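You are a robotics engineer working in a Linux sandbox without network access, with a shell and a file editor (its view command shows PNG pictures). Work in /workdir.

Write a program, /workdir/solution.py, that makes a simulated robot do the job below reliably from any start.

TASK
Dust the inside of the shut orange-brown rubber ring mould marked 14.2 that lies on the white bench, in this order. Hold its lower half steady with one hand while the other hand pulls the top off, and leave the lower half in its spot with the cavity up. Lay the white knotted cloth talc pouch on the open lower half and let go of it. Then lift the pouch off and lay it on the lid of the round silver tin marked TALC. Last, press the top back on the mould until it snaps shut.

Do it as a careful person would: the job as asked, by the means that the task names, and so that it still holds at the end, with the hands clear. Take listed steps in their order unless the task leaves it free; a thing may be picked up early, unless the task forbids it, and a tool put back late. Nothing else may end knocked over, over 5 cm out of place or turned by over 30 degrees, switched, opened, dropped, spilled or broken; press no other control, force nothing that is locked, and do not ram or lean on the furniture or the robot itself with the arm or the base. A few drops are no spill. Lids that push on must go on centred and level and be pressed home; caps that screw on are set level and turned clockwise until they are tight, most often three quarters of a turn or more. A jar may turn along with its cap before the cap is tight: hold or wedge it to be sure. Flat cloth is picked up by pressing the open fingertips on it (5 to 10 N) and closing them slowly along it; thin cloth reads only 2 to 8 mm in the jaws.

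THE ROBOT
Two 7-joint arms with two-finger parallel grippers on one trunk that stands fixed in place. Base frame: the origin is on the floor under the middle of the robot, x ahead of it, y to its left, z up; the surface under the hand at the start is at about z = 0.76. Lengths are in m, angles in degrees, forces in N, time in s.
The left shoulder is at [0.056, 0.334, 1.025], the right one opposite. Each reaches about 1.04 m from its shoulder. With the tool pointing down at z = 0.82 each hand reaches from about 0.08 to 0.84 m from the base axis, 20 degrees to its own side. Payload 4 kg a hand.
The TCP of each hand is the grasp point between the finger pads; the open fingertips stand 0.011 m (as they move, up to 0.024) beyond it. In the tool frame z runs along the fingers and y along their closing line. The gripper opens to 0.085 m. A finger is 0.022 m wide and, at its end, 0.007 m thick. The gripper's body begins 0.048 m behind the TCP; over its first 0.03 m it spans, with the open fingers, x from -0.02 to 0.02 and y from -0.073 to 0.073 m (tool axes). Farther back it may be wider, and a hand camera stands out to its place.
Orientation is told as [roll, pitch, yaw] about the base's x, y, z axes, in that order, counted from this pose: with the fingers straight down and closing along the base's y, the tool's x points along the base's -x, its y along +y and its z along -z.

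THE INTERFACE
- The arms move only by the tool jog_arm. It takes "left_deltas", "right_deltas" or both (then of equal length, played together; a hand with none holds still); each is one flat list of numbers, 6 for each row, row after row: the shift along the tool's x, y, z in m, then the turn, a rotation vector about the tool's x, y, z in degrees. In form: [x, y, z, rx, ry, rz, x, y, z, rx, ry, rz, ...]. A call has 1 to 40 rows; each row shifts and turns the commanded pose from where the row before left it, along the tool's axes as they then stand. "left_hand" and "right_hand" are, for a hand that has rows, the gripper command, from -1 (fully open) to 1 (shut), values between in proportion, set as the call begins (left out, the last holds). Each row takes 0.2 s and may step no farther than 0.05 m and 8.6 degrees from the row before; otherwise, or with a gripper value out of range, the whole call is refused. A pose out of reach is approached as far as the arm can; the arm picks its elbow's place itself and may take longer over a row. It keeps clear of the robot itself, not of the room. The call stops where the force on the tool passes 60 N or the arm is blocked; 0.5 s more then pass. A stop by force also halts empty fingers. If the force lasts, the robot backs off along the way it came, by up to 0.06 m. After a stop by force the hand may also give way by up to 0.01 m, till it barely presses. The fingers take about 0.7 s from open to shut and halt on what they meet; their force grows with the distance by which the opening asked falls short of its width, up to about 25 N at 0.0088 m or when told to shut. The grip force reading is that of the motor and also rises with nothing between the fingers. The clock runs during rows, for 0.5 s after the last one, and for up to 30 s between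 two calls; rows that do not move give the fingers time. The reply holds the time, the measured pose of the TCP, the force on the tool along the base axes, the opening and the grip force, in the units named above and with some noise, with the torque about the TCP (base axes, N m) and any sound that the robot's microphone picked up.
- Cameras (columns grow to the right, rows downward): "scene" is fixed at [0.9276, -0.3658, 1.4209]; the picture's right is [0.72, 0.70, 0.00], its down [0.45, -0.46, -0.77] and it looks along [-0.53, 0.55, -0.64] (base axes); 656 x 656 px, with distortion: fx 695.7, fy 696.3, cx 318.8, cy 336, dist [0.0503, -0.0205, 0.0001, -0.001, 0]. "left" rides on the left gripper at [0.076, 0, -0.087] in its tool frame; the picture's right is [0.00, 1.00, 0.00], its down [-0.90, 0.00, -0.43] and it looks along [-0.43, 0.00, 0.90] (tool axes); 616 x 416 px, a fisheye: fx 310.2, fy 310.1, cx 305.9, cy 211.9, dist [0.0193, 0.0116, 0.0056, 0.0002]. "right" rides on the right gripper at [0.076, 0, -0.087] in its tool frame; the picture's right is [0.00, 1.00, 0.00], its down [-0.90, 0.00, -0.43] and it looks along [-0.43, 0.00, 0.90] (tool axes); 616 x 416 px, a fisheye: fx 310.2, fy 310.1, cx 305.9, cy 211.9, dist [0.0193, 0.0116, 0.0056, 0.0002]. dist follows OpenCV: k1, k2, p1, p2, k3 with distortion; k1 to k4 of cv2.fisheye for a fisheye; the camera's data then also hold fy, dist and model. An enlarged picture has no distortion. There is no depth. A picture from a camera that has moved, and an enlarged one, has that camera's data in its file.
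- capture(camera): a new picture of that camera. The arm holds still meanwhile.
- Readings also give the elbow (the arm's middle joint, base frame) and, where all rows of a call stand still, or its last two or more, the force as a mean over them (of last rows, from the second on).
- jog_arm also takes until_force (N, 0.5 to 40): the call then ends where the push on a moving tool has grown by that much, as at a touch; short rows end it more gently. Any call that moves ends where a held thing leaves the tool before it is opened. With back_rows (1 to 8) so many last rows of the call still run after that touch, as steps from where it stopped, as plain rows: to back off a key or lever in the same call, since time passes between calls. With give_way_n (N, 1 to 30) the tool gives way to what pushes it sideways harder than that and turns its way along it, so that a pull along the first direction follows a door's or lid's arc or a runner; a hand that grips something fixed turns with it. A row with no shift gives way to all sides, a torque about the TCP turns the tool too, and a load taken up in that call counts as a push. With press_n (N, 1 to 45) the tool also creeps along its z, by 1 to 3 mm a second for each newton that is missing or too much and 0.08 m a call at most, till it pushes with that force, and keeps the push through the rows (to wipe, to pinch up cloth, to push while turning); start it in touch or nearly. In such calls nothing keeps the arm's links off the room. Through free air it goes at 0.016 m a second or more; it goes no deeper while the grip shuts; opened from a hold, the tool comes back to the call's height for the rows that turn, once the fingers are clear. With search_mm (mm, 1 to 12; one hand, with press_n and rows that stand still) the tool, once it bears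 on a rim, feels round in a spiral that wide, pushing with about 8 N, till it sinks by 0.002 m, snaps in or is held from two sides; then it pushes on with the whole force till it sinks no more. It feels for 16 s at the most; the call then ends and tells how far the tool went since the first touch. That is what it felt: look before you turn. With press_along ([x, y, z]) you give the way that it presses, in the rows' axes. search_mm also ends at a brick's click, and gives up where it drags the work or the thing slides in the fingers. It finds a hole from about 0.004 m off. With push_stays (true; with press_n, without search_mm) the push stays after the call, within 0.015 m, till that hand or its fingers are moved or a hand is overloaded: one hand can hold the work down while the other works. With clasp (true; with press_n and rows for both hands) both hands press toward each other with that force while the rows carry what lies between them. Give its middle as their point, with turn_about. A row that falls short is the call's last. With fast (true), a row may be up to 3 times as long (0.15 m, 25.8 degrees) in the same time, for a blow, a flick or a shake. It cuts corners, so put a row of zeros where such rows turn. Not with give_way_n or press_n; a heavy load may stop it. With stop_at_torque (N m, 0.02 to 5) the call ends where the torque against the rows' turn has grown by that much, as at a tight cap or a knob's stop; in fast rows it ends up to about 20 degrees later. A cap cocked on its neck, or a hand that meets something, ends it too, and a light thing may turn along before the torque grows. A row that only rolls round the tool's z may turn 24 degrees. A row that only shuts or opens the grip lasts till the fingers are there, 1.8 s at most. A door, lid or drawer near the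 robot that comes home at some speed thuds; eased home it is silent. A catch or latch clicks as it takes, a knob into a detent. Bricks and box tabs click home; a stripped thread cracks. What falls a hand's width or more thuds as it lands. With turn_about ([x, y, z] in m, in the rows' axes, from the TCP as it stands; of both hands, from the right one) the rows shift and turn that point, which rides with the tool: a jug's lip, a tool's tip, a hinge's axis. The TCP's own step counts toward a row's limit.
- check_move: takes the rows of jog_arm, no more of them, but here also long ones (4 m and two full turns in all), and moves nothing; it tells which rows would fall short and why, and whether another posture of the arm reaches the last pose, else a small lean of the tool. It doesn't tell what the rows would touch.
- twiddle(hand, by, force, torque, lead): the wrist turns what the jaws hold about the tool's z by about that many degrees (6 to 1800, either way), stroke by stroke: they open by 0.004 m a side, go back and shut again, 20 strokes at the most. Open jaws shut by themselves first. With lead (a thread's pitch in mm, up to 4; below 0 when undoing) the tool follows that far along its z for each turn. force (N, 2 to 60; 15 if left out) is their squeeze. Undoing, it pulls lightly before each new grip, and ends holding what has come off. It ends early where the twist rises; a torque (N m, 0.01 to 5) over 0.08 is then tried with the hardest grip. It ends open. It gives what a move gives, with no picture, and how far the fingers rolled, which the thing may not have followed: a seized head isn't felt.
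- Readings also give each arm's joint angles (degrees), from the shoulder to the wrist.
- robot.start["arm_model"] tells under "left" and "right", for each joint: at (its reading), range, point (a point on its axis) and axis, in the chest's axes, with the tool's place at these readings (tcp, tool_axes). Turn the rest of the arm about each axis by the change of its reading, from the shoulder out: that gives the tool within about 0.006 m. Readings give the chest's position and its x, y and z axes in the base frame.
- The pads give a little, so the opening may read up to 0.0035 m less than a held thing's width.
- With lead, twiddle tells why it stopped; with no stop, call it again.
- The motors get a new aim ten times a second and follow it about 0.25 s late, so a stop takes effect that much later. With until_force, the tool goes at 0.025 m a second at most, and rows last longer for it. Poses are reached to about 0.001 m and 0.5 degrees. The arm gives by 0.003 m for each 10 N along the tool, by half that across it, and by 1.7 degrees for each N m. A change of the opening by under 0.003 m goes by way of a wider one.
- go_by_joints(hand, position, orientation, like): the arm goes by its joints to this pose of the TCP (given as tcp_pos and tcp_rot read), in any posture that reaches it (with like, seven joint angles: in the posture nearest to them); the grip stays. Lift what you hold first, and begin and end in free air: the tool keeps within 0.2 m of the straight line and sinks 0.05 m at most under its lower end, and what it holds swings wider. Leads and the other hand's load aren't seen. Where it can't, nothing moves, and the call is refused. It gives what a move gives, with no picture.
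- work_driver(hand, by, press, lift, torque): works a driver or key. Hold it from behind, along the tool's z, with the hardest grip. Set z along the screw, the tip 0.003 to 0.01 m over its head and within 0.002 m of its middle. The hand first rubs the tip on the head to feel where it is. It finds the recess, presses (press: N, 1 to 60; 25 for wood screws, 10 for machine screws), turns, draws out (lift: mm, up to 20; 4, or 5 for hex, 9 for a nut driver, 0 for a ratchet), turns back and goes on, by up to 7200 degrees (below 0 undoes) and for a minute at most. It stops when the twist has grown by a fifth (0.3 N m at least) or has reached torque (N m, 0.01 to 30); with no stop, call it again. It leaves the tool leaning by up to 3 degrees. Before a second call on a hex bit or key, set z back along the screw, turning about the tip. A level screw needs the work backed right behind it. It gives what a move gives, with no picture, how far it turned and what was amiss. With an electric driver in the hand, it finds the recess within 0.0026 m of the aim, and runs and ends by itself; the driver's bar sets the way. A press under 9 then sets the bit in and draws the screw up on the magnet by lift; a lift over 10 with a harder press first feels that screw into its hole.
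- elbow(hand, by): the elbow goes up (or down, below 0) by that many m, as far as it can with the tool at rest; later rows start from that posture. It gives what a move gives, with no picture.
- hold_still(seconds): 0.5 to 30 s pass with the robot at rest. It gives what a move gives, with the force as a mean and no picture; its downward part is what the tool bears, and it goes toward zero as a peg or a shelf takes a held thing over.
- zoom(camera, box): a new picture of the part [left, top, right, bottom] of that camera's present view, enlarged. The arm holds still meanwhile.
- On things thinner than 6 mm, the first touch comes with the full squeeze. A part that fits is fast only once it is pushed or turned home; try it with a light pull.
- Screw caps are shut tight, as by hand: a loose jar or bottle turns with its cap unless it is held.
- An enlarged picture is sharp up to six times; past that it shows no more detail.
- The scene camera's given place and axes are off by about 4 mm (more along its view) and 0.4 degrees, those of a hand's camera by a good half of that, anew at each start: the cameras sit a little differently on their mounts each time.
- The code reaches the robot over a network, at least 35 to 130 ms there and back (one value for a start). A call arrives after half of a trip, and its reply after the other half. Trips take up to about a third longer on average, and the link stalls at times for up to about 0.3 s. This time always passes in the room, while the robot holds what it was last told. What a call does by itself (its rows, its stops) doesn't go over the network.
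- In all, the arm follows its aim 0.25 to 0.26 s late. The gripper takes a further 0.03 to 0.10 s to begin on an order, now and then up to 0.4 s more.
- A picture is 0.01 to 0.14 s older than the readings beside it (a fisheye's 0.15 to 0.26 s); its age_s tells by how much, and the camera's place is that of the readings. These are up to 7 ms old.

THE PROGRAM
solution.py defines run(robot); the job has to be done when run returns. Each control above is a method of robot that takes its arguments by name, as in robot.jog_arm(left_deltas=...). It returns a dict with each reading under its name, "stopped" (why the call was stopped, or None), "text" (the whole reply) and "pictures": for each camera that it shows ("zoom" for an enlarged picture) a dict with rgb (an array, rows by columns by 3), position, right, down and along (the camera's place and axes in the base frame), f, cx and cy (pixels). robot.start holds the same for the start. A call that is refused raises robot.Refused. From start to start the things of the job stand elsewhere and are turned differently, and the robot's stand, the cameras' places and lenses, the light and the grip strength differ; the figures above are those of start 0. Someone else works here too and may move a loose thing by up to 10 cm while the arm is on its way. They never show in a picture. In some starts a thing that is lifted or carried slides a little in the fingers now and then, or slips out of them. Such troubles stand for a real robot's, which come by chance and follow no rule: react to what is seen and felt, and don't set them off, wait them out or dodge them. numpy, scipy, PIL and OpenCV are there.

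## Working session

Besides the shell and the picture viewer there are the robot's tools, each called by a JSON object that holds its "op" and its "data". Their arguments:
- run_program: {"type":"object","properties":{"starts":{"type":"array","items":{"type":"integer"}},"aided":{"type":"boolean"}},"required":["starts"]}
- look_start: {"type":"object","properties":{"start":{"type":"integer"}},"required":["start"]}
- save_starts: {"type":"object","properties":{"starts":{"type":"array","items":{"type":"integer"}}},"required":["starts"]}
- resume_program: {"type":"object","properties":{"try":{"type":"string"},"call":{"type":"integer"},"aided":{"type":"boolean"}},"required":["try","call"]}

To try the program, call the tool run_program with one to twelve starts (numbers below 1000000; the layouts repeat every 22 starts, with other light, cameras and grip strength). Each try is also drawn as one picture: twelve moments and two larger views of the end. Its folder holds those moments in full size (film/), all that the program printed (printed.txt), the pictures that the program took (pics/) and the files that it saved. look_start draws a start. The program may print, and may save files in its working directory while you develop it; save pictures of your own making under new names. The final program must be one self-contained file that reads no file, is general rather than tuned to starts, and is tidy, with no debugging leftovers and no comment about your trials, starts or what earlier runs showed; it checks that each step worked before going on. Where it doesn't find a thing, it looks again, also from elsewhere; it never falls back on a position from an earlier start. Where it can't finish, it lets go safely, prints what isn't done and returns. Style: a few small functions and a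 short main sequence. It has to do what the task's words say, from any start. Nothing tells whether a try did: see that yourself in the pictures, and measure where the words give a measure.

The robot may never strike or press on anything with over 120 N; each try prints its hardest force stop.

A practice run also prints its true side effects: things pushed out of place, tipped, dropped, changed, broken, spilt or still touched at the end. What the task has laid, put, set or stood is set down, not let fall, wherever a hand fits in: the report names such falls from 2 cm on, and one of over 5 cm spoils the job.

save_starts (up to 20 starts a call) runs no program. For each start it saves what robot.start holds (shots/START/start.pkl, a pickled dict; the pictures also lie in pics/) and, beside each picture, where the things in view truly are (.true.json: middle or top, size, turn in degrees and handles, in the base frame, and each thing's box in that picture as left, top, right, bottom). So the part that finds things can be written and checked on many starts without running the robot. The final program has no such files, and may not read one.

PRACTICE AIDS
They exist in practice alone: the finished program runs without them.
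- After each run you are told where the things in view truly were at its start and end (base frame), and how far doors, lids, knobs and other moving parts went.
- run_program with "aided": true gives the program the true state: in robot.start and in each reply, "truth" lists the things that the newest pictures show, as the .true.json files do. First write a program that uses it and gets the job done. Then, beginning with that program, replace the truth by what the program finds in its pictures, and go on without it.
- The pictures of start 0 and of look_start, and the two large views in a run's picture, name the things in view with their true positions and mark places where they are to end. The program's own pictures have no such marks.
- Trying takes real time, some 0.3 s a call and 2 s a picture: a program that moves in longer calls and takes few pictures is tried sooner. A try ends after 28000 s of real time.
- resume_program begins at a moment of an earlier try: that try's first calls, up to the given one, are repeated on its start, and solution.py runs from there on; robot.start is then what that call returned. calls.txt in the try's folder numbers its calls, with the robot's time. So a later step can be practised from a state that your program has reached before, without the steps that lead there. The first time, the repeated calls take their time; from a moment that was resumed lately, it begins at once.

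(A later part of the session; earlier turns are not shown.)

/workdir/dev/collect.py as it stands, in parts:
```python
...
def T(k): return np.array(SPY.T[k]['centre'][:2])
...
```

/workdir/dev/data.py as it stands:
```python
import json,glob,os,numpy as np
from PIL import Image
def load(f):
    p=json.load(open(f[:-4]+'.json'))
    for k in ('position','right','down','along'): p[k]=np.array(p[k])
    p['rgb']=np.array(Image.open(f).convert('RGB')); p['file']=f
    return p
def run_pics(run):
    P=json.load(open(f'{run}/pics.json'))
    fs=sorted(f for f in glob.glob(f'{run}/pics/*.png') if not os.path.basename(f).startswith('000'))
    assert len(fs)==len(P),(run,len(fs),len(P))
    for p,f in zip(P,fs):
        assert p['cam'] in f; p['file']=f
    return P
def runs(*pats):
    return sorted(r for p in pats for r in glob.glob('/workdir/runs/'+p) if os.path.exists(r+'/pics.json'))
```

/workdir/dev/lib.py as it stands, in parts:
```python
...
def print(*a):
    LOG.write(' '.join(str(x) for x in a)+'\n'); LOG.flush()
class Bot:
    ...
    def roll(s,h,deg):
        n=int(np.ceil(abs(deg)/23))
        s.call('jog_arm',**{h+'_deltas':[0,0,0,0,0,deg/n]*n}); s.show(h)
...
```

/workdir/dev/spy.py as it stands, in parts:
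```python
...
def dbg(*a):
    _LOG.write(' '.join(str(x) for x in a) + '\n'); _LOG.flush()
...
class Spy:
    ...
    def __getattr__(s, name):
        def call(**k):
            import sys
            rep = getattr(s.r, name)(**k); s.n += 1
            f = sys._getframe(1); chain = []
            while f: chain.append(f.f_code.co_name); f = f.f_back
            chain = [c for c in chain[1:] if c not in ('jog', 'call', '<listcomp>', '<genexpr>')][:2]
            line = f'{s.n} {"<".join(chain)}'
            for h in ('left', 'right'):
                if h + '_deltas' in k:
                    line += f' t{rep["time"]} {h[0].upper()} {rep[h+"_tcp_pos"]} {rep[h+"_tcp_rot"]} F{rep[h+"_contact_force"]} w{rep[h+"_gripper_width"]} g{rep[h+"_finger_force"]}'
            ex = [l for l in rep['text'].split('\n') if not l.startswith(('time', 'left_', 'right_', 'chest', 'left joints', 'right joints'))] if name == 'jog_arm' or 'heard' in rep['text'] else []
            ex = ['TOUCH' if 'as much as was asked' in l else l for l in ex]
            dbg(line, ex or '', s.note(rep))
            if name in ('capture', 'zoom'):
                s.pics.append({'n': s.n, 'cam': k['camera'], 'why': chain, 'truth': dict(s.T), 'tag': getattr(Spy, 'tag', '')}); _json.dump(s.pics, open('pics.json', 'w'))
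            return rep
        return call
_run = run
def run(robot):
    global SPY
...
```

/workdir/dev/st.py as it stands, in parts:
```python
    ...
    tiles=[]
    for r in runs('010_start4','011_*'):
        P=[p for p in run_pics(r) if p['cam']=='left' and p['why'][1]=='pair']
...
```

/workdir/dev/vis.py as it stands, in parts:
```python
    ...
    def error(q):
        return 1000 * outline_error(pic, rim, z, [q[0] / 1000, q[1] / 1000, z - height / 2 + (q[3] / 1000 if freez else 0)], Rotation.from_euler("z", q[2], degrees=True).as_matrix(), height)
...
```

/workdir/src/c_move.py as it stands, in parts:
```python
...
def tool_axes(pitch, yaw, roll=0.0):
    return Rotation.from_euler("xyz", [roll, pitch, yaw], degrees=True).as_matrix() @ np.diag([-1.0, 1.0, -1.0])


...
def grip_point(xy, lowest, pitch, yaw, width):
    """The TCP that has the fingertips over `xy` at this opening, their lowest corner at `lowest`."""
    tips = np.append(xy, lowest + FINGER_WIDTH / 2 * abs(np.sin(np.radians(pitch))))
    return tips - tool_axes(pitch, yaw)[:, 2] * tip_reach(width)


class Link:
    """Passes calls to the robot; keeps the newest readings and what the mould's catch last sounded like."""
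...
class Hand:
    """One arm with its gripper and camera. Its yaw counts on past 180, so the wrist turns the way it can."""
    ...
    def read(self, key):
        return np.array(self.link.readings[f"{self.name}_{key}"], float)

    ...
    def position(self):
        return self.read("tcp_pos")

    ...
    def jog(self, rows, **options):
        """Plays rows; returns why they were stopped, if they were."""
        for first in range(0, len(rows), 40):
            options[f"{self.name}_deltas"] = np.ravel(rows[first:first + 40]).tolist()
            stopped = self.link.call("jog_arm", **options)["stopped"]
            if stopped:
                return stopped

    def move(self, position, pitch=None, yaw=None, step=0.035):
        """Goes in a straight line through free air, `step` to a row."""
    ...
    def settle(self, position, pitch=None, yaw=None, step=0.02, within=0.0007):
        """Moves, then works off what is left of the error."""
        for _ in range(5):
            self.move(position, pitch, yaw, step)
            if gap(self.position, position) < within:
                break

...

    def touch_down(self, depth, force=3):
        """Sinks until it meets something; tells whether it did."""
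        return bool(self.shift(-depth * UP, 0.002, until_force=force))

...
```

View /workdir/view/a.png

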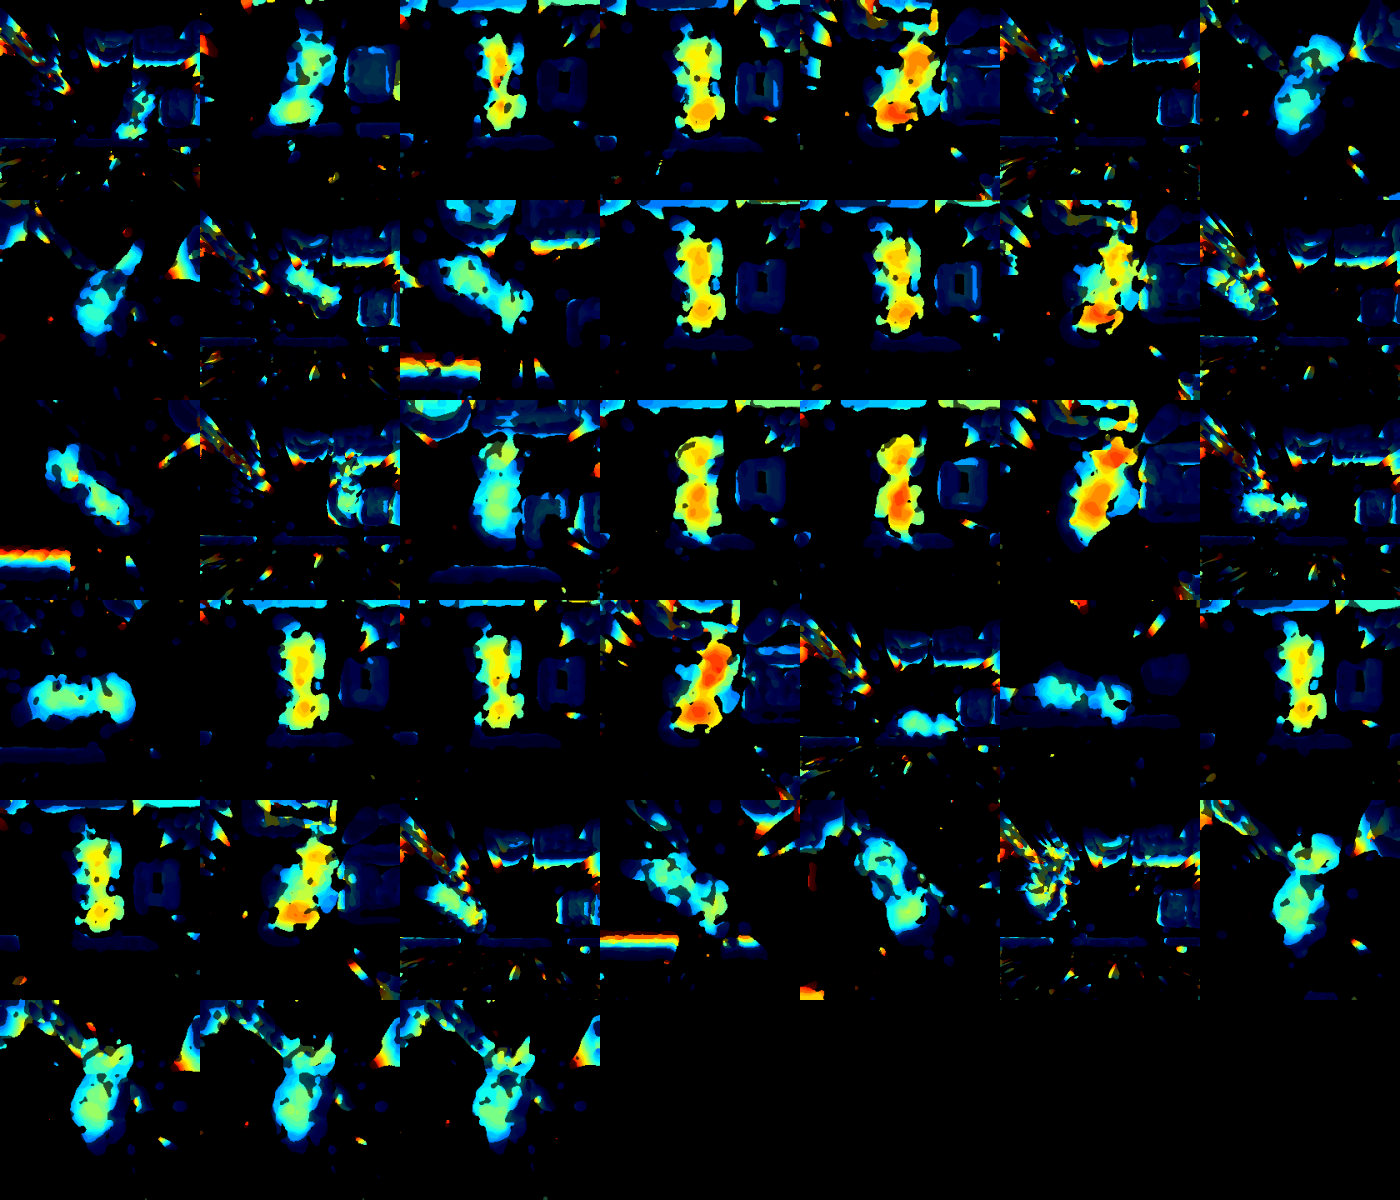

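```bash
cd /workdir && cat > src/a_head.py <<'E'
"""Dust the ring mould: open it, lay the talc pouch on it, put the pouch on the tin, shut it.

The right hand steadies the lower half while the left pulls the top off and lays it aside.
The left hand carries the pouch, and the right hand presses the top back on.
Lengths are in m and angles in degrees; places are in the base frame, heights count from the bench.
"""
import re
from collections import namedtuple

import cv2
import numpy as np
from scipy.optimize import least_squares
from scipy.spatial.transform import Rotation

BENCH = 0.76
LENGTH, WIDTH, HALF, BEVEL = 0.068, 0.050, 0.0175, 0.0025  # one half of the mould
POUCH_LENGTH, POUCH_WIDTH, POUCH_HEIGHT = 0.185, 0.052, 0.040
LID_RADIUS, LABEL_RADIUS, TIN_HEIGHT = 0.056, 0.040, 0.023
OPEN, FINGER_WIDTH = 0.085, 0.022
REACH = 0.9
UP = np.array([0.0, 0.0, 1.0])

# A thing's middle, the heading of its long side, the height of its upper face and its tilt.
Place = namedtuple("Place", "xy yaw height tilt", defaults=(0.0,))


class Mishap(Exception):
    """A step went wrong in a way that a fresh look and another try may mend."""


def check(condition, problem):
    if not condition:
        raise Mishap(problem)


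def heading(yaw):
    return np.array([np.cos(np.radians(yaw)), np.sin(np.radians(yaw))])


def bearing(xy):
    return np.degrees(np.arctan2(xy[1], xy[0]))


def nearest_turn(yaw, wanted, period=180):
    """The angle nearest to `wanted` that differs from `yaw` by whole periods."""
    return wanted + (yaw - wanted + period / 2) % period - period / 2


def gap(a, b):
    return float(np.linalg.norm(np.subtract(a, b)))


def above(xy, height):
    return np.append(xy, BENCH + height)
E
cat > src/b_see.py <<'E'


# ---------------------------------------------------------------- seeing

def lens(picture):
    matrix = np.array([[picture["f"], 0, picture["cx"]], [0, picture["fy"], picture["cy"]], [0, 0, 1.0]])
    return matrix, np.array(picture["dist"], float), np.array([picture[key] for key in ("right", "down", "along")])


def to_pixels(picture, points):
    matrix, dist, axes = lens(picture)
    local = (points - picture["position"]) @ axes.T
    off_axis = np.hypot(local[..., 0], local[..., 1]) + 1e-9
    angle = np.arctan2(off_axis, local[..., 2])
    scale = angle * np.polyval([*dist[::-1], 1], angle ** 2) / off_axis
    return local[..., :2] * scale[..., None] * matrix.diagonal()[:2] + matrix[:2, 2]


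def to_rays(picture, pixels):
    matrix, dist, axes = lens(picture)
    flat = cv2.fisheye.undistortPoints(pixels[:, None].astype(float), matrix, dist)[:, 0]
    return np.column_stack([flat, np.ones(len(flat))]) @ axes


def on_plane(picture, rays, height):
    eye = picture["position"]
    return eye[:2] + rays[:, :2] * (BENCH + height - eye[2]) / np.minimum(rays[:, 2:], -1e-3)


def grid_around(middle, half, cell):
    steps = cell * np.arange(-round(half / cell), round(half / cell) + 1)
    return np.dstack(np.meshgrid(middle[0] + steps, middle[1] + steps, indexing="ij"))


def top_view(picture, image, grid, height):
    """What `image` shows at the grid's places, were they at that height."""
    pixels = to_pixels(picture, np.dstack([grid, np.full(grid.shape[:2], BENCH + height)]))
    return cv2.remap(image, pixels.astype(np.float32), None, cv2.INTER_LINEAR)


def blur(image, sigma):
    return cv2.GaussianBlur(image.astype(np.float32), (0, 0), sigma)


def correlate(image, pattern):
    return cv2.filter2D(image, -1, pattern, borderType=cv2.BORDER_CONSTANT)


def orange(rgb):
    red, green, blue = cv2.split(blur(rgb, 0.7))
    total = red + green + blue + 12
    warmth = (red - blue) / total
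    white = np.median(warmth[total >= np.percentile(total, 70)])
    hue = (green - blue) / np.maximum(red - blue, 1)
    return np.uint8((warmth > white + 0.09) & (hue > 0.08) & (hue < 0.62) & (total > 60))


def black(rgb):
    value = blur(rgb.max(2), 1)
    return cv2.morphologyEx(np.uint8(value < 0.27 * np.percentile(value, 75)), cv2.MORPH_OPEN, np.ones((5, 5)))


def orange_rims(picture):
    """For each orange patch in reach, the rays to its rim, save where a finger or the frame cuts it."""
    mask = cv2.morphologyEx(orange(picture["rgb"]), cv2.MORPH_OPEN, np.ones((3, 3)))
    hidden = cv2.dilate(black(picture["rgb"]) & (1 - mask), np.ones((7, 7)))
    hidden[:2], hidden[-2:], hidden[:, :2], hidden[:, -2:] = 1, 1, 1, 1
    for contour in cv2.findContours(mask, cv2.RETR_EXTERNAL, cv2.CHAIN_APPROX_NONE)[0]:
        pixels = contour[:, 0][hidden[contour[:, 0, 1], contour[:, 0, 0]] == 0]
        if cv2.contourArea(contour) > 500 and len(pixels) > 60:
            rays = to_rays(picture, pixels)
            rim = on_plane(picture, rays, HALF)
            if np.linalg.norm(rim, axis=1).max() < REACH and 0.04 < np.ptp(rim, axis=0).max() < 0.2:
                yield rays


CORNERS = np.array(list(np.ndindex(2, 2, 2))) * 2 - 1
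ROUNDING = np.array([step / np.linalg.norm(step) for step in np.ndindex(3, 3, 3) if any(step)])


def outside(picture, rays, block, thickness):
    """How far each ray passes outside the outline of a bevelled block."""
    shape = CORNERS[:, None] * (np.array([LENGTH, WIDTH, thickness]) / 2 - BEVEL + BEVEL * ROUNDING)
    turn = Rotation.from_euler("xz", [block.tilt, block.yaw], degrees=True)
    points = turn.apply(shape.reshape(-1, 3)) + above(block.xy, block.height - thickness / 2)
    flat = on_plane(picture, points - picture["position"], HALF)
    hull = flat[cv2.convexHull(np.float32(flat), returnPoints=False)[:, 0]]
    sides = np.roll(hull, -1, 0) - hull
    normals = sides[:, ::-1] * [1, -1] / np.linalg.norm(sides, axis=1, keepdims=True)
    return (on_plane(picture, rays, HALF) @ normals.T - (hull * normals).sum(1)).max(1)


def fit_block(picture, rays, height, thickness, free=3):
    """The block whose outline follows the rays, and its misfit. `free` 4 fits its height too, 5 its tilt."""
    rim = on_plane(picture, rays, height - thickness / 2)
    middle = (rim.min(0) + rim.max(0)) / 2

    def block(values):
        x, y, yaw, lift, tilt = np.pad(values, (0, 5 - free))
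        return Place(middle + [x / 1000, y / 1000], yaw, height + lift / 1000, tilt)

    fits = [least_squares(lambda values: 1000 * outside(picture, rays, block(values), thickness),
                          [0, 0, yaw, 0, 0][:free], loss="soft_l1", f_scale=0.4, max_nfev=30) for yaw in (-50, 10, 70)]
    best = min(fits, key=lambda fit: fit.cost)
    return block(best.x), np.abs(best.fun).mean() / 1000


def fine_detail(rgb):
    grey = np.log(rgb.mean(2) + 10)
    return blur(grey, 1) - blur(grey, 2.2)


def cavity_detail(picture, half):
    """How much sharp detail the middle of a half shows: the cavity has it, the plain top has not."""
    return top_view(picture, fine_detail(picture["rgb"]), grid_around(half.xy, 0.012, 0.0005), HALF).std()
E
cat > dev/t6.py <<'E'
import sys; sys.path.insert(0,'/workdir/dev')
exec(open('/workdir/src/a_head.py').read()+open('/workdir/src/b_see.py').read())
from data import *
def fmt(b,m,T): 
    e=1000*(b.xy-T['centre'][:2]); return f"[{e[0]:5.1f} {e[1]:5.1f} yaw {nearest_turn(b.yaw-T['yaw']-90,0):4.1f} h {1000*b.height:4.1f} t {b.tilt:4.1f} m {1000*m:.2f}]"
for r in runs('011_start11','011_start18','011_start15','011_start19','011_start9'):
    print(r)
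    P=[p for p in run_pics(r) if p['cam']=='right']
    shift=np.zeros(3); est=[]
    for i,p in enumerate(P):
        pic=load(p['file']); ax=lens(pic)[2]; pic['position']=pic['position']+shift@ax
        out=[]
        for rays in orange_rims(pic):
            c=on_plane(pic,rays,HALF).mean(0)
            k=min(('low','top'),key=lambda k:gap(p['truth'][k]['centre'][:2],c)); T=p['truth'][k]
            if gap(T['centre'][:2],c)>0.1: out.append('STRAY'); continue
            if p['tag'] in('calib','hold','end'):
                b,m=fit_block(pic,rays,2*HALF,2*HALF,4 if i<2 else 3); out.append(fmt(b,m,T)+f" flat m {1000*fit_block(pic,rays,HALF,HALF)[1]:.2f}")
                if i<2: est.append(above(b.xy,b.height))
            elif p['tag']=='held' and k=='top':
                b,m=fit_block(pic,rays,0.04,HALF,5); out.append('held'+fmt(b,m,T)+f"({1000*(T['centre'][2]+0.00875-BENCH):.0f})")
            elif p['tag']!='pulled':
                b,m=fit_block(pic,rays,HALF,HALF); out.append(k+fmt(b,m,T)+f" d {cavity_detail(pic,b):.4f} tall m {1000*fit_block(pic,rays,2*HALF,2*HALF)[1]:.2f}")
        if i==1:
            c=above(np.mean(est,0)[:2],2*HALF); shift=ax@(c-est[1]); out.append(f'shift {(1000*shift).round(1)}')
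        if out and i<12: print(' ',p['tag'],*out)
E
python3 dev/t6.py
```

```text
/workdir/runs/011_start11
  calib [ -1.3  -1.5 yaw -0.0 h 34.1 t  0.0 m 0.22] flat m 3.02
  calib [  2.1   1.1 yaw  0.1 h 34.5 t  0.0 m 0.24] flat m 3.06 shift [1.3 1.8 0.2]
  calib [  0.5  -0.5 yaw  0.1 h 35.0 t  0.0 m 0.60] flat m 6.04
  hold [  1.1   0.0 yaw  0.2 h 35.0 t  0.0 m 0.22] flat m 7.38
  parts low[  1.2   1.1 yaw  0.3 h 17.5 t  0.0 m 0.25] d 0.0973 tall m 5.46 top[  0.5  -0.1 yaw -0.0 h 17.5 t  0.0 m 0.29] d 0.0023 tall m 3.54
  held low[  1.2   1.0 yaw  0.3 h 17.5 t  0.0 m 0.28] d 0.0977 tall m 6.38 held[  1.8   0.4 yaw  0.1 h 16.7 t -0.2 m 0.67](18)
  held held[  0.9   0.5 yaw -0.5 h 47.3 t -0.3 m 0.96](48) low[  1.6   0.5 yaw  0.2 h 17.5 t  0.0 m 0.46] d 0.0784 tall m 3.00
  held low[ 14.3  -0.6 yaw -0.3 h 17.5 t  0.0 m 10.08] d 0.0040 tall m 3.51
  end [  0.4   0.2 yaw -0.6 h 35.0 t  0.0 m 0.34] flat m 2.86
/workdir/runs/011_start15
  calib [  2.0  -1.7 yaw -0.0 h 36.3 t  0.0 m 0.21] flat m 3.56
  calib [ -0.8  -0.9 yaw -0.0 h 36.8 t  0.0 m 0.21] flat m 3.59 shift [ 0.4 -2.1  1. ]
  calib [ -0.2  -0.4 yaw  0.2 h 35.0 t  0.0 m 0.24] flat m 6.33
  hold [  0.1  -1.6 yaw  0.3 h 35.0 t  0.0 m 0.18] flat m 7.23
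  parts low[ -0.0  -0.7 yaw -0.0 h 17.5 t  0.0 m 0.21] d 0.1192 tall m 5.53 top[ -0.1  -0.8 yaw -0.4 h 17.5 t  0.0 m 0.30] d 0.0023 tall m 3.61
  held low[  0.5   0.2 yaw -0.0 h 17.5 t  0.0 m 0.36] d 0.1224 tall m 6.34 held[  0.9  -1.0 yaw -0.3 h 17.4 t -0.2 m 0.54](18)
  held held[  0.4  -0.6 yaw  0.1 h 48.7 t -0.3 m 0.94](49) low[ -0.2  -1.4 yaw -0.0 h 17.5 t  0.0 m 0.43] d 0.0881 tall m 2.85
  held held[ -9.5   0.1 yaw -4.3 h 51.5 t -3.5 m 2.11](43)
  end [  0.7  -1.7 yaw  0.1 h 35.0 t  0.0 m 0.24] flat m 3.16
/workdir/runs/011_start18
  calib [  0.1  -2.0 yaw -0.1 h 31.9 t  0.0 m 0.19] flat m 2.72
  calib [  1.4   2.3 yaw  0.3 h 32.9 t  0.0 m 0.22] flat m 2.87 shift [ 2.1  1.5 -1.6]
  calib [  1.2   1.1 yaw -0.0 h 35.0 t  0.0 m 0.23] flat m 6.53
  hold [  1.1   0.6 yaw  0.2 h 35.0 t  0.0 m 0.20] flat m 7.58
  parts low[  0.4   2.1 yaw  0.3 h 17.5 t  0.0 m 0.26] d 0.1090 tall m 5.35 top[  0.3   0.4 yaw  0.0 h 17.5 t  0.0 m 0.28] d 0.0021 tall m 3.49
  held low[  1.0   2.7 yaw -0.0 h 17.5 t  0.0 m 0.51] d 0.1100 tall m 6.12 held[  1.1   0.3 yaw  0.1 h 17.5 t  0.2 m 0.54](18)
  held held[  0.7   0.9 yaw  0.0 h 46.1 t  0.2 m 0.88](46) low[ -0.5   0.2 yaw  0.2 h 17.5 t  0.0 m 0.46] d 0.0855 tall m 2.87
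  held low[  9.1   0.2 yaw  1.6 h 17.5 t  0.0 m 9.70] d 0.0042 tall m 3.32
  end [  0.8   0.4 yaw  0.7 h 35.0 t  0.0 m 0.19] flat m 3.03
/workdir/runs/011_start19
  calib [  3.0  -1.6 yaw  0.1 h 28.5 t  0.0 m 0.20] flat m 2.08
  calib [ -1.6   1.5 yaw  0.2 h 29.1 t  0.0 m 0.19] flat m 2.17 shift [ 1.5  0.4 -6.3]
  calib [  0.9  -0.1 yaw  0.1 h 35.0 t  0.0 m 0.43] flat m 6.04
  hold [  1.3  -0.7 yaw  0.2 h 35.0 t  0.0 m 0.23] flat m 7.13
  parts low[  0.7   0.5 yaw  0.3 h 17.5 t  0.0 m 0.22] d 0.1185 tall m 5.30 top[  0.6   0.5 yaw -0.0 h 17.5 t  0.0 m 0.31] d 0.0026 tall m 3.52
  held held[  1.4   0.3 yaw  0.1 h 17.6 t -0.1 m 0.59](18) low[  0.7   1.9 yaw  0.2 h 17.5 t  0.0 m 0.34] d 0.1188 tall m 6.24
  held held[  0.5   0.8 yaw  0.6 h 48.2 t -0.3 m 0.86](48) low[  0.0   0.3 yaw  0.3 h 17.5 t  0.0 m 0.42] d 0.0861 tall m 2.60
  held low[ 12.8  -0.7 yaw  1.1 h 17.5 t  0.0 m 9.71] d 0.0049 tall m 3.23
  end [  0.7   0.2 yaw  0.2 h 35.0 t  0.0 m 0.22] flat m 3.02
/workdir/runs/011_start9
  calib [  0.8   1.1 yaw -0.0 h 30.7 t  0.0 m 0.22] flat m 2.45
  calib [ -0.9   0.0 yaw  0.2 h 31.8 t  0.0 m 0.24] flat m 2.63 shift [-0.6  0.6 -3.2]
  calib [  0.1   0.2 yaw -0.3 h 35.0 t  0.0 m 0.57] flat m 5.89
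  hold [  0.5   0.7 yaw  0.1 h 35.0 t  0.0 m 0.19] flat m 7.37
  parts low[ -0.5   1.2 yaw  0.1 h 17.5 t  0.0 m 0.24] d 0.1070 tall m 4.52 top[  0.1   0.7 yaw  0.0 h 17.5 t  0.0 m 0.29] d 0.0028 tall m 3.49
  held low[ -0.4   2.3 yaw  0.2 h 17.5 t  0.0 m 0.32] d 0.1099 tall m 4.39 held[  1.0   1.6 yaw  0.2 h 16.9 t  0.4 m 0.54](18)
  held held[  0.7   0.9 yaw -0.1 h 45.1 t -0.0 m 0.58](46) low[ -1.2   0.5 yaw  0.2 h 17.5 t  0.0 m 0.43] d 0.0807 tall m 2.59
  held low[  8.8   0.4 yaw  1.2 h 17.5 t  0.0 m 9.41] d 0.0048 tall m 3.03
  end [ -1.0   1.2 yaw -0.7 h 35.0 t  0.0 m 0.32] flat m 2.91
```

```bash
cd /workdir && cat >> src/b_see.py <<'E'


def find_halves(picture, last_lower=None):
    """The lower half and the top, each None if unseen. Under a displaced top the lower half is where it was."""
    lower = top = heap = None
    for rays in sorted(orange_rims(picture), key=len):
        stack, stack_misfit = fit_block(picture, rays, 2 * HALF, 2 * HALF)
        half, half_misfit = fit_block(picture, rays, HALF, HALF)
        if stack_misfit < min(half_misfit, 0.0008) and cavity_detail(picture, stack) < 0.025:
            lower, top = stack._replace(height=HALF), stack
        elif half_misfit < 0.001 and cavity_detail(picture, half) > 0.025:
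            lower = half
        elif half_misfit < 0.001:
            top = half
        elif last_lower and gap(half.xy, last_lower.xy) < 0.06:
            heap = rays[outside(picture, rays, last_lower, HALF) > 0.002]
    if lower is None and top is None and heap is not None and len(heap) > 40:
        fits = [fit_block(picture, heap, height, HALF) for height in (HALF, 1.5 * HALF, 2 * HALF)]
        return last_lower, min(fits, key=lambda fit: fit[1])[0]
    return lower, top


def whitish(rgb):
    colour = blur(rgb, 1.5) + 10
    bright = colour.sum(2)
    colour /= bright[..., None]
    white = np.median(colour[bright >= np.percentile(bright, 60)], axis=0)
    return np.uint8((bright > 0.18 * np.percentile(bright, 85)) & (np.abs(colour - white).sum(2) < 0.14))


def raised_cloth(pictures, grid):
    """The height at which the pictures' fine detail agrees, where that is white and well above the bench; else 0."""
    heights = np.arange(0, 0.09, 0.0025)
    details = [np.tanh(fine_detail(picture["rgb"]) / 0.02) for picture in pictures]
    matches = []
    for height in heights:
        a, b, c = (top_view(picture, detail, grid, height) for picture, detail in zip(pictures, details))
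        matches.append(blur(a * b + b * c + c * a, 3) / (blur(a * a + b * b + c * c, 3) + 0.03))
    height, match = heights[np.argmax(matches, 0)], np.max(matches, 0)
    white = top_view(pictures[0], whitish(pictures[0]["rgb"]), grid, height)
    return height * ((match > 0.45) & (match > matches[0] + 0.25) & (height > 0.018) & (white > 0))


def outside_pouch(offsets, yaw):
    along = np.maximum(np.abs(offsets @ heading(yaw)) - (POUCH_LENGTH - POUCH_WIDTH) / 2, 0)
    return np.hypot(along, offsets @ heading(yaw + 90)) - POUCH_WIDTH / 2


def find_pouch(pictures, near, cell=0.0015):
    """The pouch-shaped heap of folds in three pictures, or None. Its height is that of its lower end."""
    grid = grid_around(near, 0.24, cell)
    heights = raised_cloth(pictures, grid)
    cloth, spots = blur(heights > 0, 1)[::2, ::2], grid[::2, ::2].reshape(-1, 2)
    best = (0, 0, 0)
    for yaw in range(0, 180, 6):
        distance = outside_pouch(grid_around([0, 0], 0.12, 2 * cell), yaw)
        inside, around = distance < 0, (distance > 0.008) & (distance < 0.025)
        scores = correlate(cloth, inside / inside.sum() - around / around.sum())
        best = max(best, (scores.max(), yaw, scores.argmax()))
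    score, yaw, middle = best[0], best[1], spots[best[2]]
    if score < 0.4:
        return None
    for _ in range(3):
        mine = (heights > 0) & (outside_pouch(grid - middle, yaw) < 0.008)
        middle = grid[mine].mean(0)
        yaw = bearing(np.linalg.eigh(np.cov(grid[mine].T))[1][:, 1])
    front = (grid - middle) @ heading(yaw) > 0
    return Place(middle, yaw, min(np.percentile(heights[mine & end], 75) for end in (front, ~front)))


def find_tin(picture, near, cell=0.0015):
    """Where edges run round both the lid's rim and its label, or None."""
    grid = grid_around(near, 0.24, cell)
    slopes = [np.gradient(np.log(blur(plane, 1) + 10)) for plane in cv2.split(top_view(picture, picture["rgb"], grid, TIN_HEIGHT))]
    edges = sum((along_x + 1j * along_y) ** 2 for along_x, along_y in slopes)
    edges /= np.abs(edges) + 0.0002
    x, y = cv2.split(grid_around([0, 0], LID_RADIUS + 0.006, cell))
    scores = []
    for radius in (LID_RADIUS, LABEL_RADIUS):
        ring = np.exp(-((np.hypot(x, y) - radius) / 0.002) ** 2)
        ring = ring / ring.sum() * np.exp(2j * np.arctan2(y, x))
        scores.append(correlate(edges.real, ring.real) + correlate(edges.imag, ring.imag))
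    score = (np.minimum(*scores) + np.mean(scores, 0)) / 2
    if score.max() > 0.58:
        return Place(grid.reshape(-1, 2)[score.argmax()], 0, TIN_HEIGHT)
E
python3 - <<'E'
s=open('/workdir/src/c_move.py').read()
s=s.replace('''    """The TCP that has the fingertips over `xy` at this opening, their lowest corner at `lowest`."""
    tips = np.append(xy, lowest + FINGER_WIDTH''','''    """The TCP that has the fingertips over `xy` at this opening, their lowest corner at the height `lowest`."""
    tips = above(xy, lowest + FINGER_WIDTH''')
a=s.index('    def touch_down'); 
s=s[:a]+'''    def touch_down(self, depth):
        """Sinks until it meets something; tells whether it did."""
        return bool(self.shift(-depth * UP, 0.002, until_force=3))

    def creep(self, position):
        """Covers the last stretch to a grip slowly, and stops at any touch."""
        check(not self.shift(position - self.position, 0.004, until_force=4), f"the {self.name} hand met something")

    def grip(self, *widths):
        for width in widths:
            self.jog([[0] * 6], **{f"{self.name}_hand": float(np.clip(1 - 2 * width / OPEN, -1, 1))})

    def holds(self, thinnest, thickest):
        return thinnest < self.width < thickest and self.read("finger_force") > 3

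    def rise(self, height):
        if self.position[2] < BENCH + height - 0.005:
            self.move(above(self.position[:2], height))

    def let_go(self):
        """Sets down what it holds, opens, backs off along its fingers and rises."""
        if self.holds(0.003, OPEN):
            self.touch_down(max(self.position[2] - BENCH - 0.015, 0.001))
        self.grip(OPEN)
        if self.position[2] < BENCH + 0.09:
            self.shift(0.005 * UP - 0.04 * self.axes[:, 2])
            self.rise(CLEAR)

    def look(self):
        picture = self.link.call("capture", camera=self.name)["pictures"][self.name]
        return {**picture, "position": picture["position"] + self.axes @ self.camera_shift}

    def look_from(self, xy, height, pitch, yaw):
        """A picture with the TCP at that height and the camera straight over `xy`."""
        self.rise(min(height, CLEAR))
        self.move(above(xy - (tool_axes(pitch, yaw) @ CAMERA)[:2], height), pitch, yaw)
        return self.look()
'''
open('/workdir/src/c_move.py','w').write(s)
s=open('/workdir/src/a_head.py').read()
s=s.replace('''REACH = 0.9
''','''CAMERA = np.array([0.076, 0.0, -0.087])  # in the tool's axes
REACH, CLEAR = 0.9, 0.13  # how far out the hands work, and a height at which they pass over everything
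''')
open('/workdir/src/a_head.py','w').write(s)
E
cat > src/d_job.py <<'E'


# ---------------------------------------------------------------- finding the things

class Job:
    """The two hands, and where the things were last seen."""

    def __init__(self, robot):
        self.link = Link(robot)
        self.left, self.right = Hand(self.link, "left"), Hand(self.link, "right")
        self.lower = self.top = self.pouch = self.tin = self.pouch_home = None

    def side(self):
        """The direction across the mould, toward the robot's left."""
        return heading(self.lower.yaw + 90)

    def park(self, hand):
        """Takes a hand up and out to its own side of the mould, where it is not in the other's way."""
        outward = 1 if hand is self.left else -1
        if outward * (hand.position[1] - self.lower.xy[1]) < 0.24:
            hand.rise(CLEAR)
            hand.move(above(self.lower.xy + [-0.04, outward * 0.28], 0.18), 0, 180 if hand is self.left else -90)


def search(look_at, places, name):
    """Looks at one place after another, and follows a find until it is seen from close by."""
    for near in places:
        for _ in range(3):
            found = look_at(near)
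            if not found:
                break
            if gap(found.xy, near) < 0.04:
                return found
            near = found.xy
    raise Mishap(f"the {name} was not found")


def locate_mould(job):
    """Finds both halves from above with the right hand."""
    def look_at(near):
        for height, offset in ((0.14, 0.02), (0.26, 0.0)):
            lower, top = find_halves(job.right.look_from(near + [0, offset], height, 0, -90), job.lower)
            if lower and top:
                job.top = top._replace(yaw=nearest_turn(top.yaw, job.top.yaw if job.top else 0))
                return lower._replace(yaw=nearest_turn(lower.yaw, job.lower.yaw if job.lower else 0))

    if job.lower:
        job.park(job.left)
    middle = job.lower.xy if job.lower else job.right.position[:2]
    job.lower = search(look_at, middle + np.array([[0, 0], [0, 0.1], [0.1, 0], [0, -0.1]]), "mould")


def vantages(job, last):
    """Where a thing was last seen, then places spread over the bench to the left of and beyond the mould."""
    spread = job.lower.xy + np.array([[0.02, 0.13], [0.02, 0.3], [0.14, 0.16], [0.12, 0.0], [0.0, -0.05]])
    return [last.xy, *spread] if last else spread


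def locate_pouch(job):
    def look_at(near):
        eyes = near + np.array([[-0.04, 0], [-0.08, 0.025], [-0.08, -0.025]])
        return find_pouch([job.left.look_from(eye, 0.16, 30, 180) for eye in eyes], near)

    job.pouch = search(look_at, vantages(job, job.pouch), "pouch")
    job.pouch_home = job.pouch_home or job.pouch


def locate_tin(job):
    def look_at(near):
        return find_tin(job.left.look_from(near - [0.08, 0], 0.16, 35, 180), near)

    job.tin = search(look_at, vantages(job, job.tin), "tin")


def measure_shut_mould(job):
    """Sees the mould from two opposite sides: the mean is its place, the rest the camera's own error."""
    right, seen = job.right, []
    for yaw in (0, -180):
        picture = right.look_from(job.lower.xy - 0.03 * heading(yaw), 0.105, 0, yaw)
        fits = [fit_block(picture, rays, 2 * HALF, 2 * HALF, free=4) for rays in orange_rims(picture)]
        seen += [block for block, misfit in fits if misfit < 0.001 and gap(block.xy, job.lower.xy) < 0.015]
    check(len(seen) == 2, "the mould is no longer where it was")
    middle = (seen[0].xy + seen[1].xy) / 2
    right.camera_shift += right.axes.T @ (above(middle, 2 * HALF) - above(seen[1].xy, seen[1].height))
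    job.lower = Place(middle, nearest_turn(seen[1].yaw, job.lower.yaw), HALF)
    job.top = job.lower._replace(height=2 * HALF)


def over_block(block, xy, yaw, half_span, half_depth):
    """Whether a strip round `xy`, `half_span` to either side along `yaw`, passes over one half of the mould."""
    strip = [xy + span * heading(yaw) + depth * heading(yaw + 90) - block.xy
             for span in np.linspace(-half_span, half_span, 9) for depth in (-half_depth, half_depth)]
    local = np.abs(strip @ np.transpose([heading(block.yaw), heading(block.yaw + 90)]))
    return (local < [LENGTH / 2, WIDTH / 2]).all(1).any()


# ---------------------------------------------------------------- the mould

def holds_half(hand):
    return hand.holds(LENGTH - 0.005, LENGTH + 0.003)


def lay_top_aside(job, hand):
    """Carries the top, held just clear of the lower half, low to the right of it and sets it down."""
    held = hand.position[:2] - job.top.xy
    height = hand.position[2] - BENCH
    hand.move(above(job.lower.xy - 0.065 * job.side() + held, height), step=0.015)
    hand.move(above(job.lower.xy - 0.11 * job.side() + held, height - 0.01), step=0.015)
    hand.let_go()


def pull_top_off(job):
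    """The right hand grips the lower half's ends from the side, the left the top's from above, and pulls."""
    left, right = job.left, job.right
    measure_shut_mould(job)
    middle, yaw, side = job.lower.xy, job.lower.yaw, np.append(job.side(), 0)
    hold = grip_point(middle - 0.0215 * job.side(), 0.001, 60, yaw - 90, LENGTH)
    pull = grip_point(middle + 0.002 * job.side(), HALF + 0.003, -18, yaw + 270, LENGTH)
    right.move(hold - 0.05 * side + 0.05 * UP, 60, yaw - 90)
    left.move(pull + 0.06 * side + 0.12 * UP, -18, yaw + 270)
    right.move(hold - 0.03 * side + 0.006 * UP)
    left.move(pull + 0.012 * side + 0.04 * UP)
    right.creep(hold + 0.002 * UP)
    left.creep(pull)
    _, top = find_halves(right.look())
    check(top and gap(top.xy, middle) < 0.004, "the mould is no longer where it was")
    right.settle(hold)
    left.settle(pull)
    left.grip(LENGTH + 0.003, LENGTH - 0.002, 0)
    right.grip(LENGTH + 0.003, LENGTH - 0.003)
    check(holds_half(left) and holds_half(right), "the hands missed the mould")
    left.shift(0.014 * UP, 0.002)
    left.shift(0.008 * UP, 0.004)
    check(holds_half(left) and holds_half(right), "the top did not come off")
    right.let_go()
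    job.park(right)
    left.move(pull + 0.011 * UP)
    lay_top_aside(job, left)


def grip_top(job, lowest):
    """The right hand takes the top by its ends, from above."""
    right, yaw = job.right, job.top.yaw - 90
    grip = grip_point(job.top.xy, lowest, 0, yaw, LENGTH)
    right.move(grip + 0.04 * UP, 0, yaw)
    right.creep(grip + 0.002 * UP)
    right.settle(grip)
    right.grip(LENGTH + 0.003, LENGTH - 0.002, 0)
    check(holds_half(right), "the hand missed the top")


def top_overlaps(job):
    return over_block(job.lower, job.top.xy, job.top.yaw, LENGTH / 2 + 0.004, WIDTH / 2 + 0.004)


def open_mould(job):
    """Gets the top off the lower half, whether it is shut or just rests on it, and onto the bench beside it."""
    locate_mould(job)
    if not top_overlaps(job):
        return
    if gap(job.top.xy, job.lower.xy) < 0.003:
        pull_top_off(job)
    else:
        on_lower = over_block(job.lower, job.top.xy, job.top.yaw, OPEN / 2 + 0.01, FINGER_WIDTH / 2 + 0.003)
        grip_top(job, HALF + 0.004 if on_lower else 0.004)
        job.right.shift((0.016 if on_lower else 0.03) * UP, 0.004)
        lay_top_aside(job, job.right)
    locate_mould(job)
    check(not top_overlaps(job), "the top still rests on the lower half")


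def aim_top(job):
    """Sees the held top and the lower half in one picture; gives the TCP's place and yaw that align them."""
    right = job.right
    picture = right.look()
    rims = sorted(orange_rims(picture), key=lambda rays: gap(on_plane(picture, rays, 2 * HALF).mean(0), right.position[:2]))
    check(holds_half(right) and len(rims) > 1, "the two halves are not both in view")
    top, top_misfit = fit_block(picture, rims[0], right.position[2] - BENCH - 0.007, HALF, free=5)
    lower, lower_misfit = fit_block(picture, rims[1], HALF, HALF)
    check(top_misfit < 0.0015 and abs(top.tilt) < 6, "the top is askew in the fingers")
    check(lower_misfit < 0.001 and gap(lower.xy, job.lower.xy) < 0.01, "the lower half is no longer where it was")
    turn = nearest_turn(lower.yaw - top.yaw, 0)
    offset = right.position[:2] - top.xy
    return lower.xy + gap(offset, 0) * heading(bearing(offset) + turn), nearest_turn(right.read("tcp_rot")[2], right.yaw, 360) + turn


def shut_mould(job):
    right = job.right
    open_mould(job)
    grip_top(job, 0.004)
    seated = right.position[2] - BENCH + HALF
    right.shift((HALF + 0.013) * UP)
    for _ in range(3):
        right.move(above(job.lower.xy - 0.065 * job.side(), seated + 0.013), 0, job.lower.yaw - 90, step=0.015)
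        xy, yaw = aim_top(job)
        right.move(above(xy, seated + 0.013), 0, yaw, step=0.015)
        right.settle(above(xy, seated + 0.008))
        check(right.touch_down(0.018) and holds_half(right), "the top did not meet the lower half")
        right.jog([[0] * 6] * 6, press_n=14)
        if job.link.shut:
            break
        right.shift(0.012 * UP, 0.004)
    check(job.link.shut, "the top did not snap on")
    right.grip(OPEN)
    locate_mould(job)
    check(job.link.shut and gap(job.top.xy, job.lower.xy) < 0.003, "the mould did not stay shut")


# ---------------------------------------------------------------- the pouch

def carry_pouch(job, goal, goal_yaw):
    """Pinches the pouch in the middle, carries it low and sets it down at `goal`."""
    left = job.left
    locate_pouch(job)
    pouch = job.pouch
    yaw = nearest_turn(pouch.yaw, bearing(pouch.xy))
    lean = np.interp(gap(pouch.xy, 0), [0.5, 0.7], [30, 42])
    support = max(pouch.height - POUCH_HEIGHT - 0.003, 0)
    floor = support
    if any(over_block(half, pouch.xy, yaw + 90, OPEN / 2 + 0.007, FINGER_WIDTH / 2) for half in (job.lower, job.top)):
        floor = max(floor, HALF)
    if job.tin and gap(job.tin.xy, pouch.xy) < LID_RADIUS + OPEN / 2:
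        floor = max(floor, TIN_HEIGHT)
    grip = grip_point(pouch.xy + 0.024 * np.sin(np.radians(lean)) * heading(yaw), floor + 0.004, lean, 180 + yaw, 0.012)
    left.move(grip + 0.06 * UP - 0.03 * np.append(heading(yaw), 0), lean, 180 + yaw)
    left.creep(grip)
    left.grip(0)
    check(left.holds(0.004, 0.045), "the hand missed the pouch")
    height = grip[2] - BENCH - support + 0.04
    left.move(above(grip[:2], height), step=0.015)
    left.move(above(goal + (grip[:2] - pouch.xy) @ heading(yaw) * heading(goal_yaw), height), lean, 180 + goal_yaw, step=0.02)
    job.pouch = Place(goal, goal_yaw, POUCH_HEIGHT)
    check(left.holds(0.004, 0.045), "the pouch slipped out")
    left.touch_down(0.042)
    left.grip(OPEN)
    left.rise(CLEAR)


def lay_pouch_on(job, target, yaw):
    carry_pouch(job, target.xy, yaw)
    locate_pouch(job)
    level = job.pouch.height > POUCH_HEIGHT + 0.6 * target.height
    check(level and gap(job.pouch.xy, target.xy) < 0.02, "the pouch does not lie squarely on it")


def dust_mould(job):
    job.park(job.right)
    lay_pouch_on(job, job.lower, job.lower.yaw)


def put_pouch_on_tin(job):
    locate_tin(job)
    lay_pouch_on(job, job.tin, bearing(job.tin.xy - job.lower.xy))


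# ---------------------------------------------------------------- the job

def attempt(job, step, tries=6):
    """Does a step; after a mishap both hands let go and it begins afresh."""
    for _ in range(tries):
        try:
            step(job)
            return True
        except (Mishap, job.link.robot.Refused) as problem:
            print(f"{step.__name__}: {problem}")
        for hand in (job.left, job.right):
            with suppress(Mishap, job.link.robot.Refused):
                hand.let_go()
    return False


def run(robot):
    job = Job(robot)
    steps = {"pull the top off": open_mould, "lay the pouch on the lower half": dust_mould,
             "lay the pouch on the tin": put_pouch_on_tin, "press the top back on": shut_mould}
    for done, step in enumerate(steps.values()):
        if not attempt(job, step):
            print("Not done:", "; ".join(list(steps)[done:]))
            return
    print("Done.")
E
sed -i 's/^from collections import namedtuple/from collections import namedtuple\nfrom contextlib import suppress/' src/a_head.py
cat > dev/build.sh <<'E'
cd /workdir; cat src/a_head.py src/b_see.py src/c_move.py src/d_job.py > solution.py
if [ "$1" = spy ]; then cat dev/spy.py >> solution.py; fi
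python3 -m pyflakes solution.py 2>/dev/null; python3 -c "import ast;ast.parse(open('solution.py').read())"; wc -l solution.py
E
chmod +x dev/build.sh
python3 - <<'E'
s=open('/workdir/dev/spy.py').read()
s=s.replace("[:2]\n            line","[:3]\n            line").replace("'<listcomp>', '<genexpr>')","'<listcomp>', '<genexpr>', 'look_at', 'search', 'attempt', 'look_from')")
s=s.replace("""            ex = ['TOUCH'""","""            ex = [l for l in ex if not l.startswith('stops so far')]
            ex = ['TOUCH'""")
s=s.replace("_run = run\n","""def _wrap(name):
    f = globals()[name]
    def g(*a, **k):
        r = f(*a, **k)
        def fmt(x):
            if isinstance(x, Place): return f'({x.xy[0]:.4f} {x.xy[1]:.4f} yaw {x.yaw:.1f} h {x.height:.4f} t {x.tilt:.1f})'
            if isinstance(x, tuple): return ' '.join(fmt(y) for y in x)
            return str(x)
        dbg('   >', name, fmt(r))
        return r
    globals()[name] = g
for _n in ('find_halves', 'find_pouch', 'find_tin', 'aim_top'): _wrap(_n)
_print = print
def print(*a):
    _print(*a); dbg('PRINT', *a)
_run = run
""")
open('/workdir/dev/spy.py','w').write(s)
E
dev/build.sh spy
python3 - <<'E'
import sys; sys.path.insert(0,'/workdir/dev')
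exec(open('/workdir/src/a_head.py').read()+open('/workdir/src/b_see.py').read().replace("    if score.max() > 0.58:","    global SC; SC=score.max()\n    if 1:"))
from data import *
for r in runs('010_start4','011_*'):
    o=[]
    for p in run_pics(r):
        if p['tag']=='tin':
            pic=load(p['file']); t=find_tin(pic,pic['position'][:2]+[0.08,0]); T=p['truth'].get('tin',{}).get('centre',[0,0])
            o.append(f"{SC:.2f} {(1000*(t.xy-T[:2])).round()}")
    print(r[-8:],o)
E
```

```text
728 solution.py
0_start4 ['0.86 [ 1. -2.]', '0.91 [-1. -1.]']
1_start1 ['0.86 [-0.  1.]', '0.89 [-0.  1.]']
_start11 ['0.87 [2. 2.]', '0.90 [-0.  3.]']
_start14 ['0.87 [ 4. -2.]', '0.91 [ 4. -3.]']
_start15 ['0.86 [ 3. -1.]', '0.91 [3. 1.]']
_start18 ['0.84 [3. 1.]', '0.91 [2. 0.]']
_start19 ['0.84 [-2.  2.]', '0.88 [-3.  1.]']
1_start7 ['0.86 [-0. -3.]', '0.91 [-0. -1.]']
1_start9 ['0.89 [3. 3.]', '0.91 [3. 3.]']
```

```bash
cd /workdir && wc -l src/*.py && dev/build.sh spy && grep -n "truth" src/*.py; ls runs | tail -3
```

```text
   56 src/a_head.py
  200 src/b_see.py
  131 src/c_move.py
  280 src/d_job.py
  667 total
728 solution.py
011_start19
011_start7
011_start9
```

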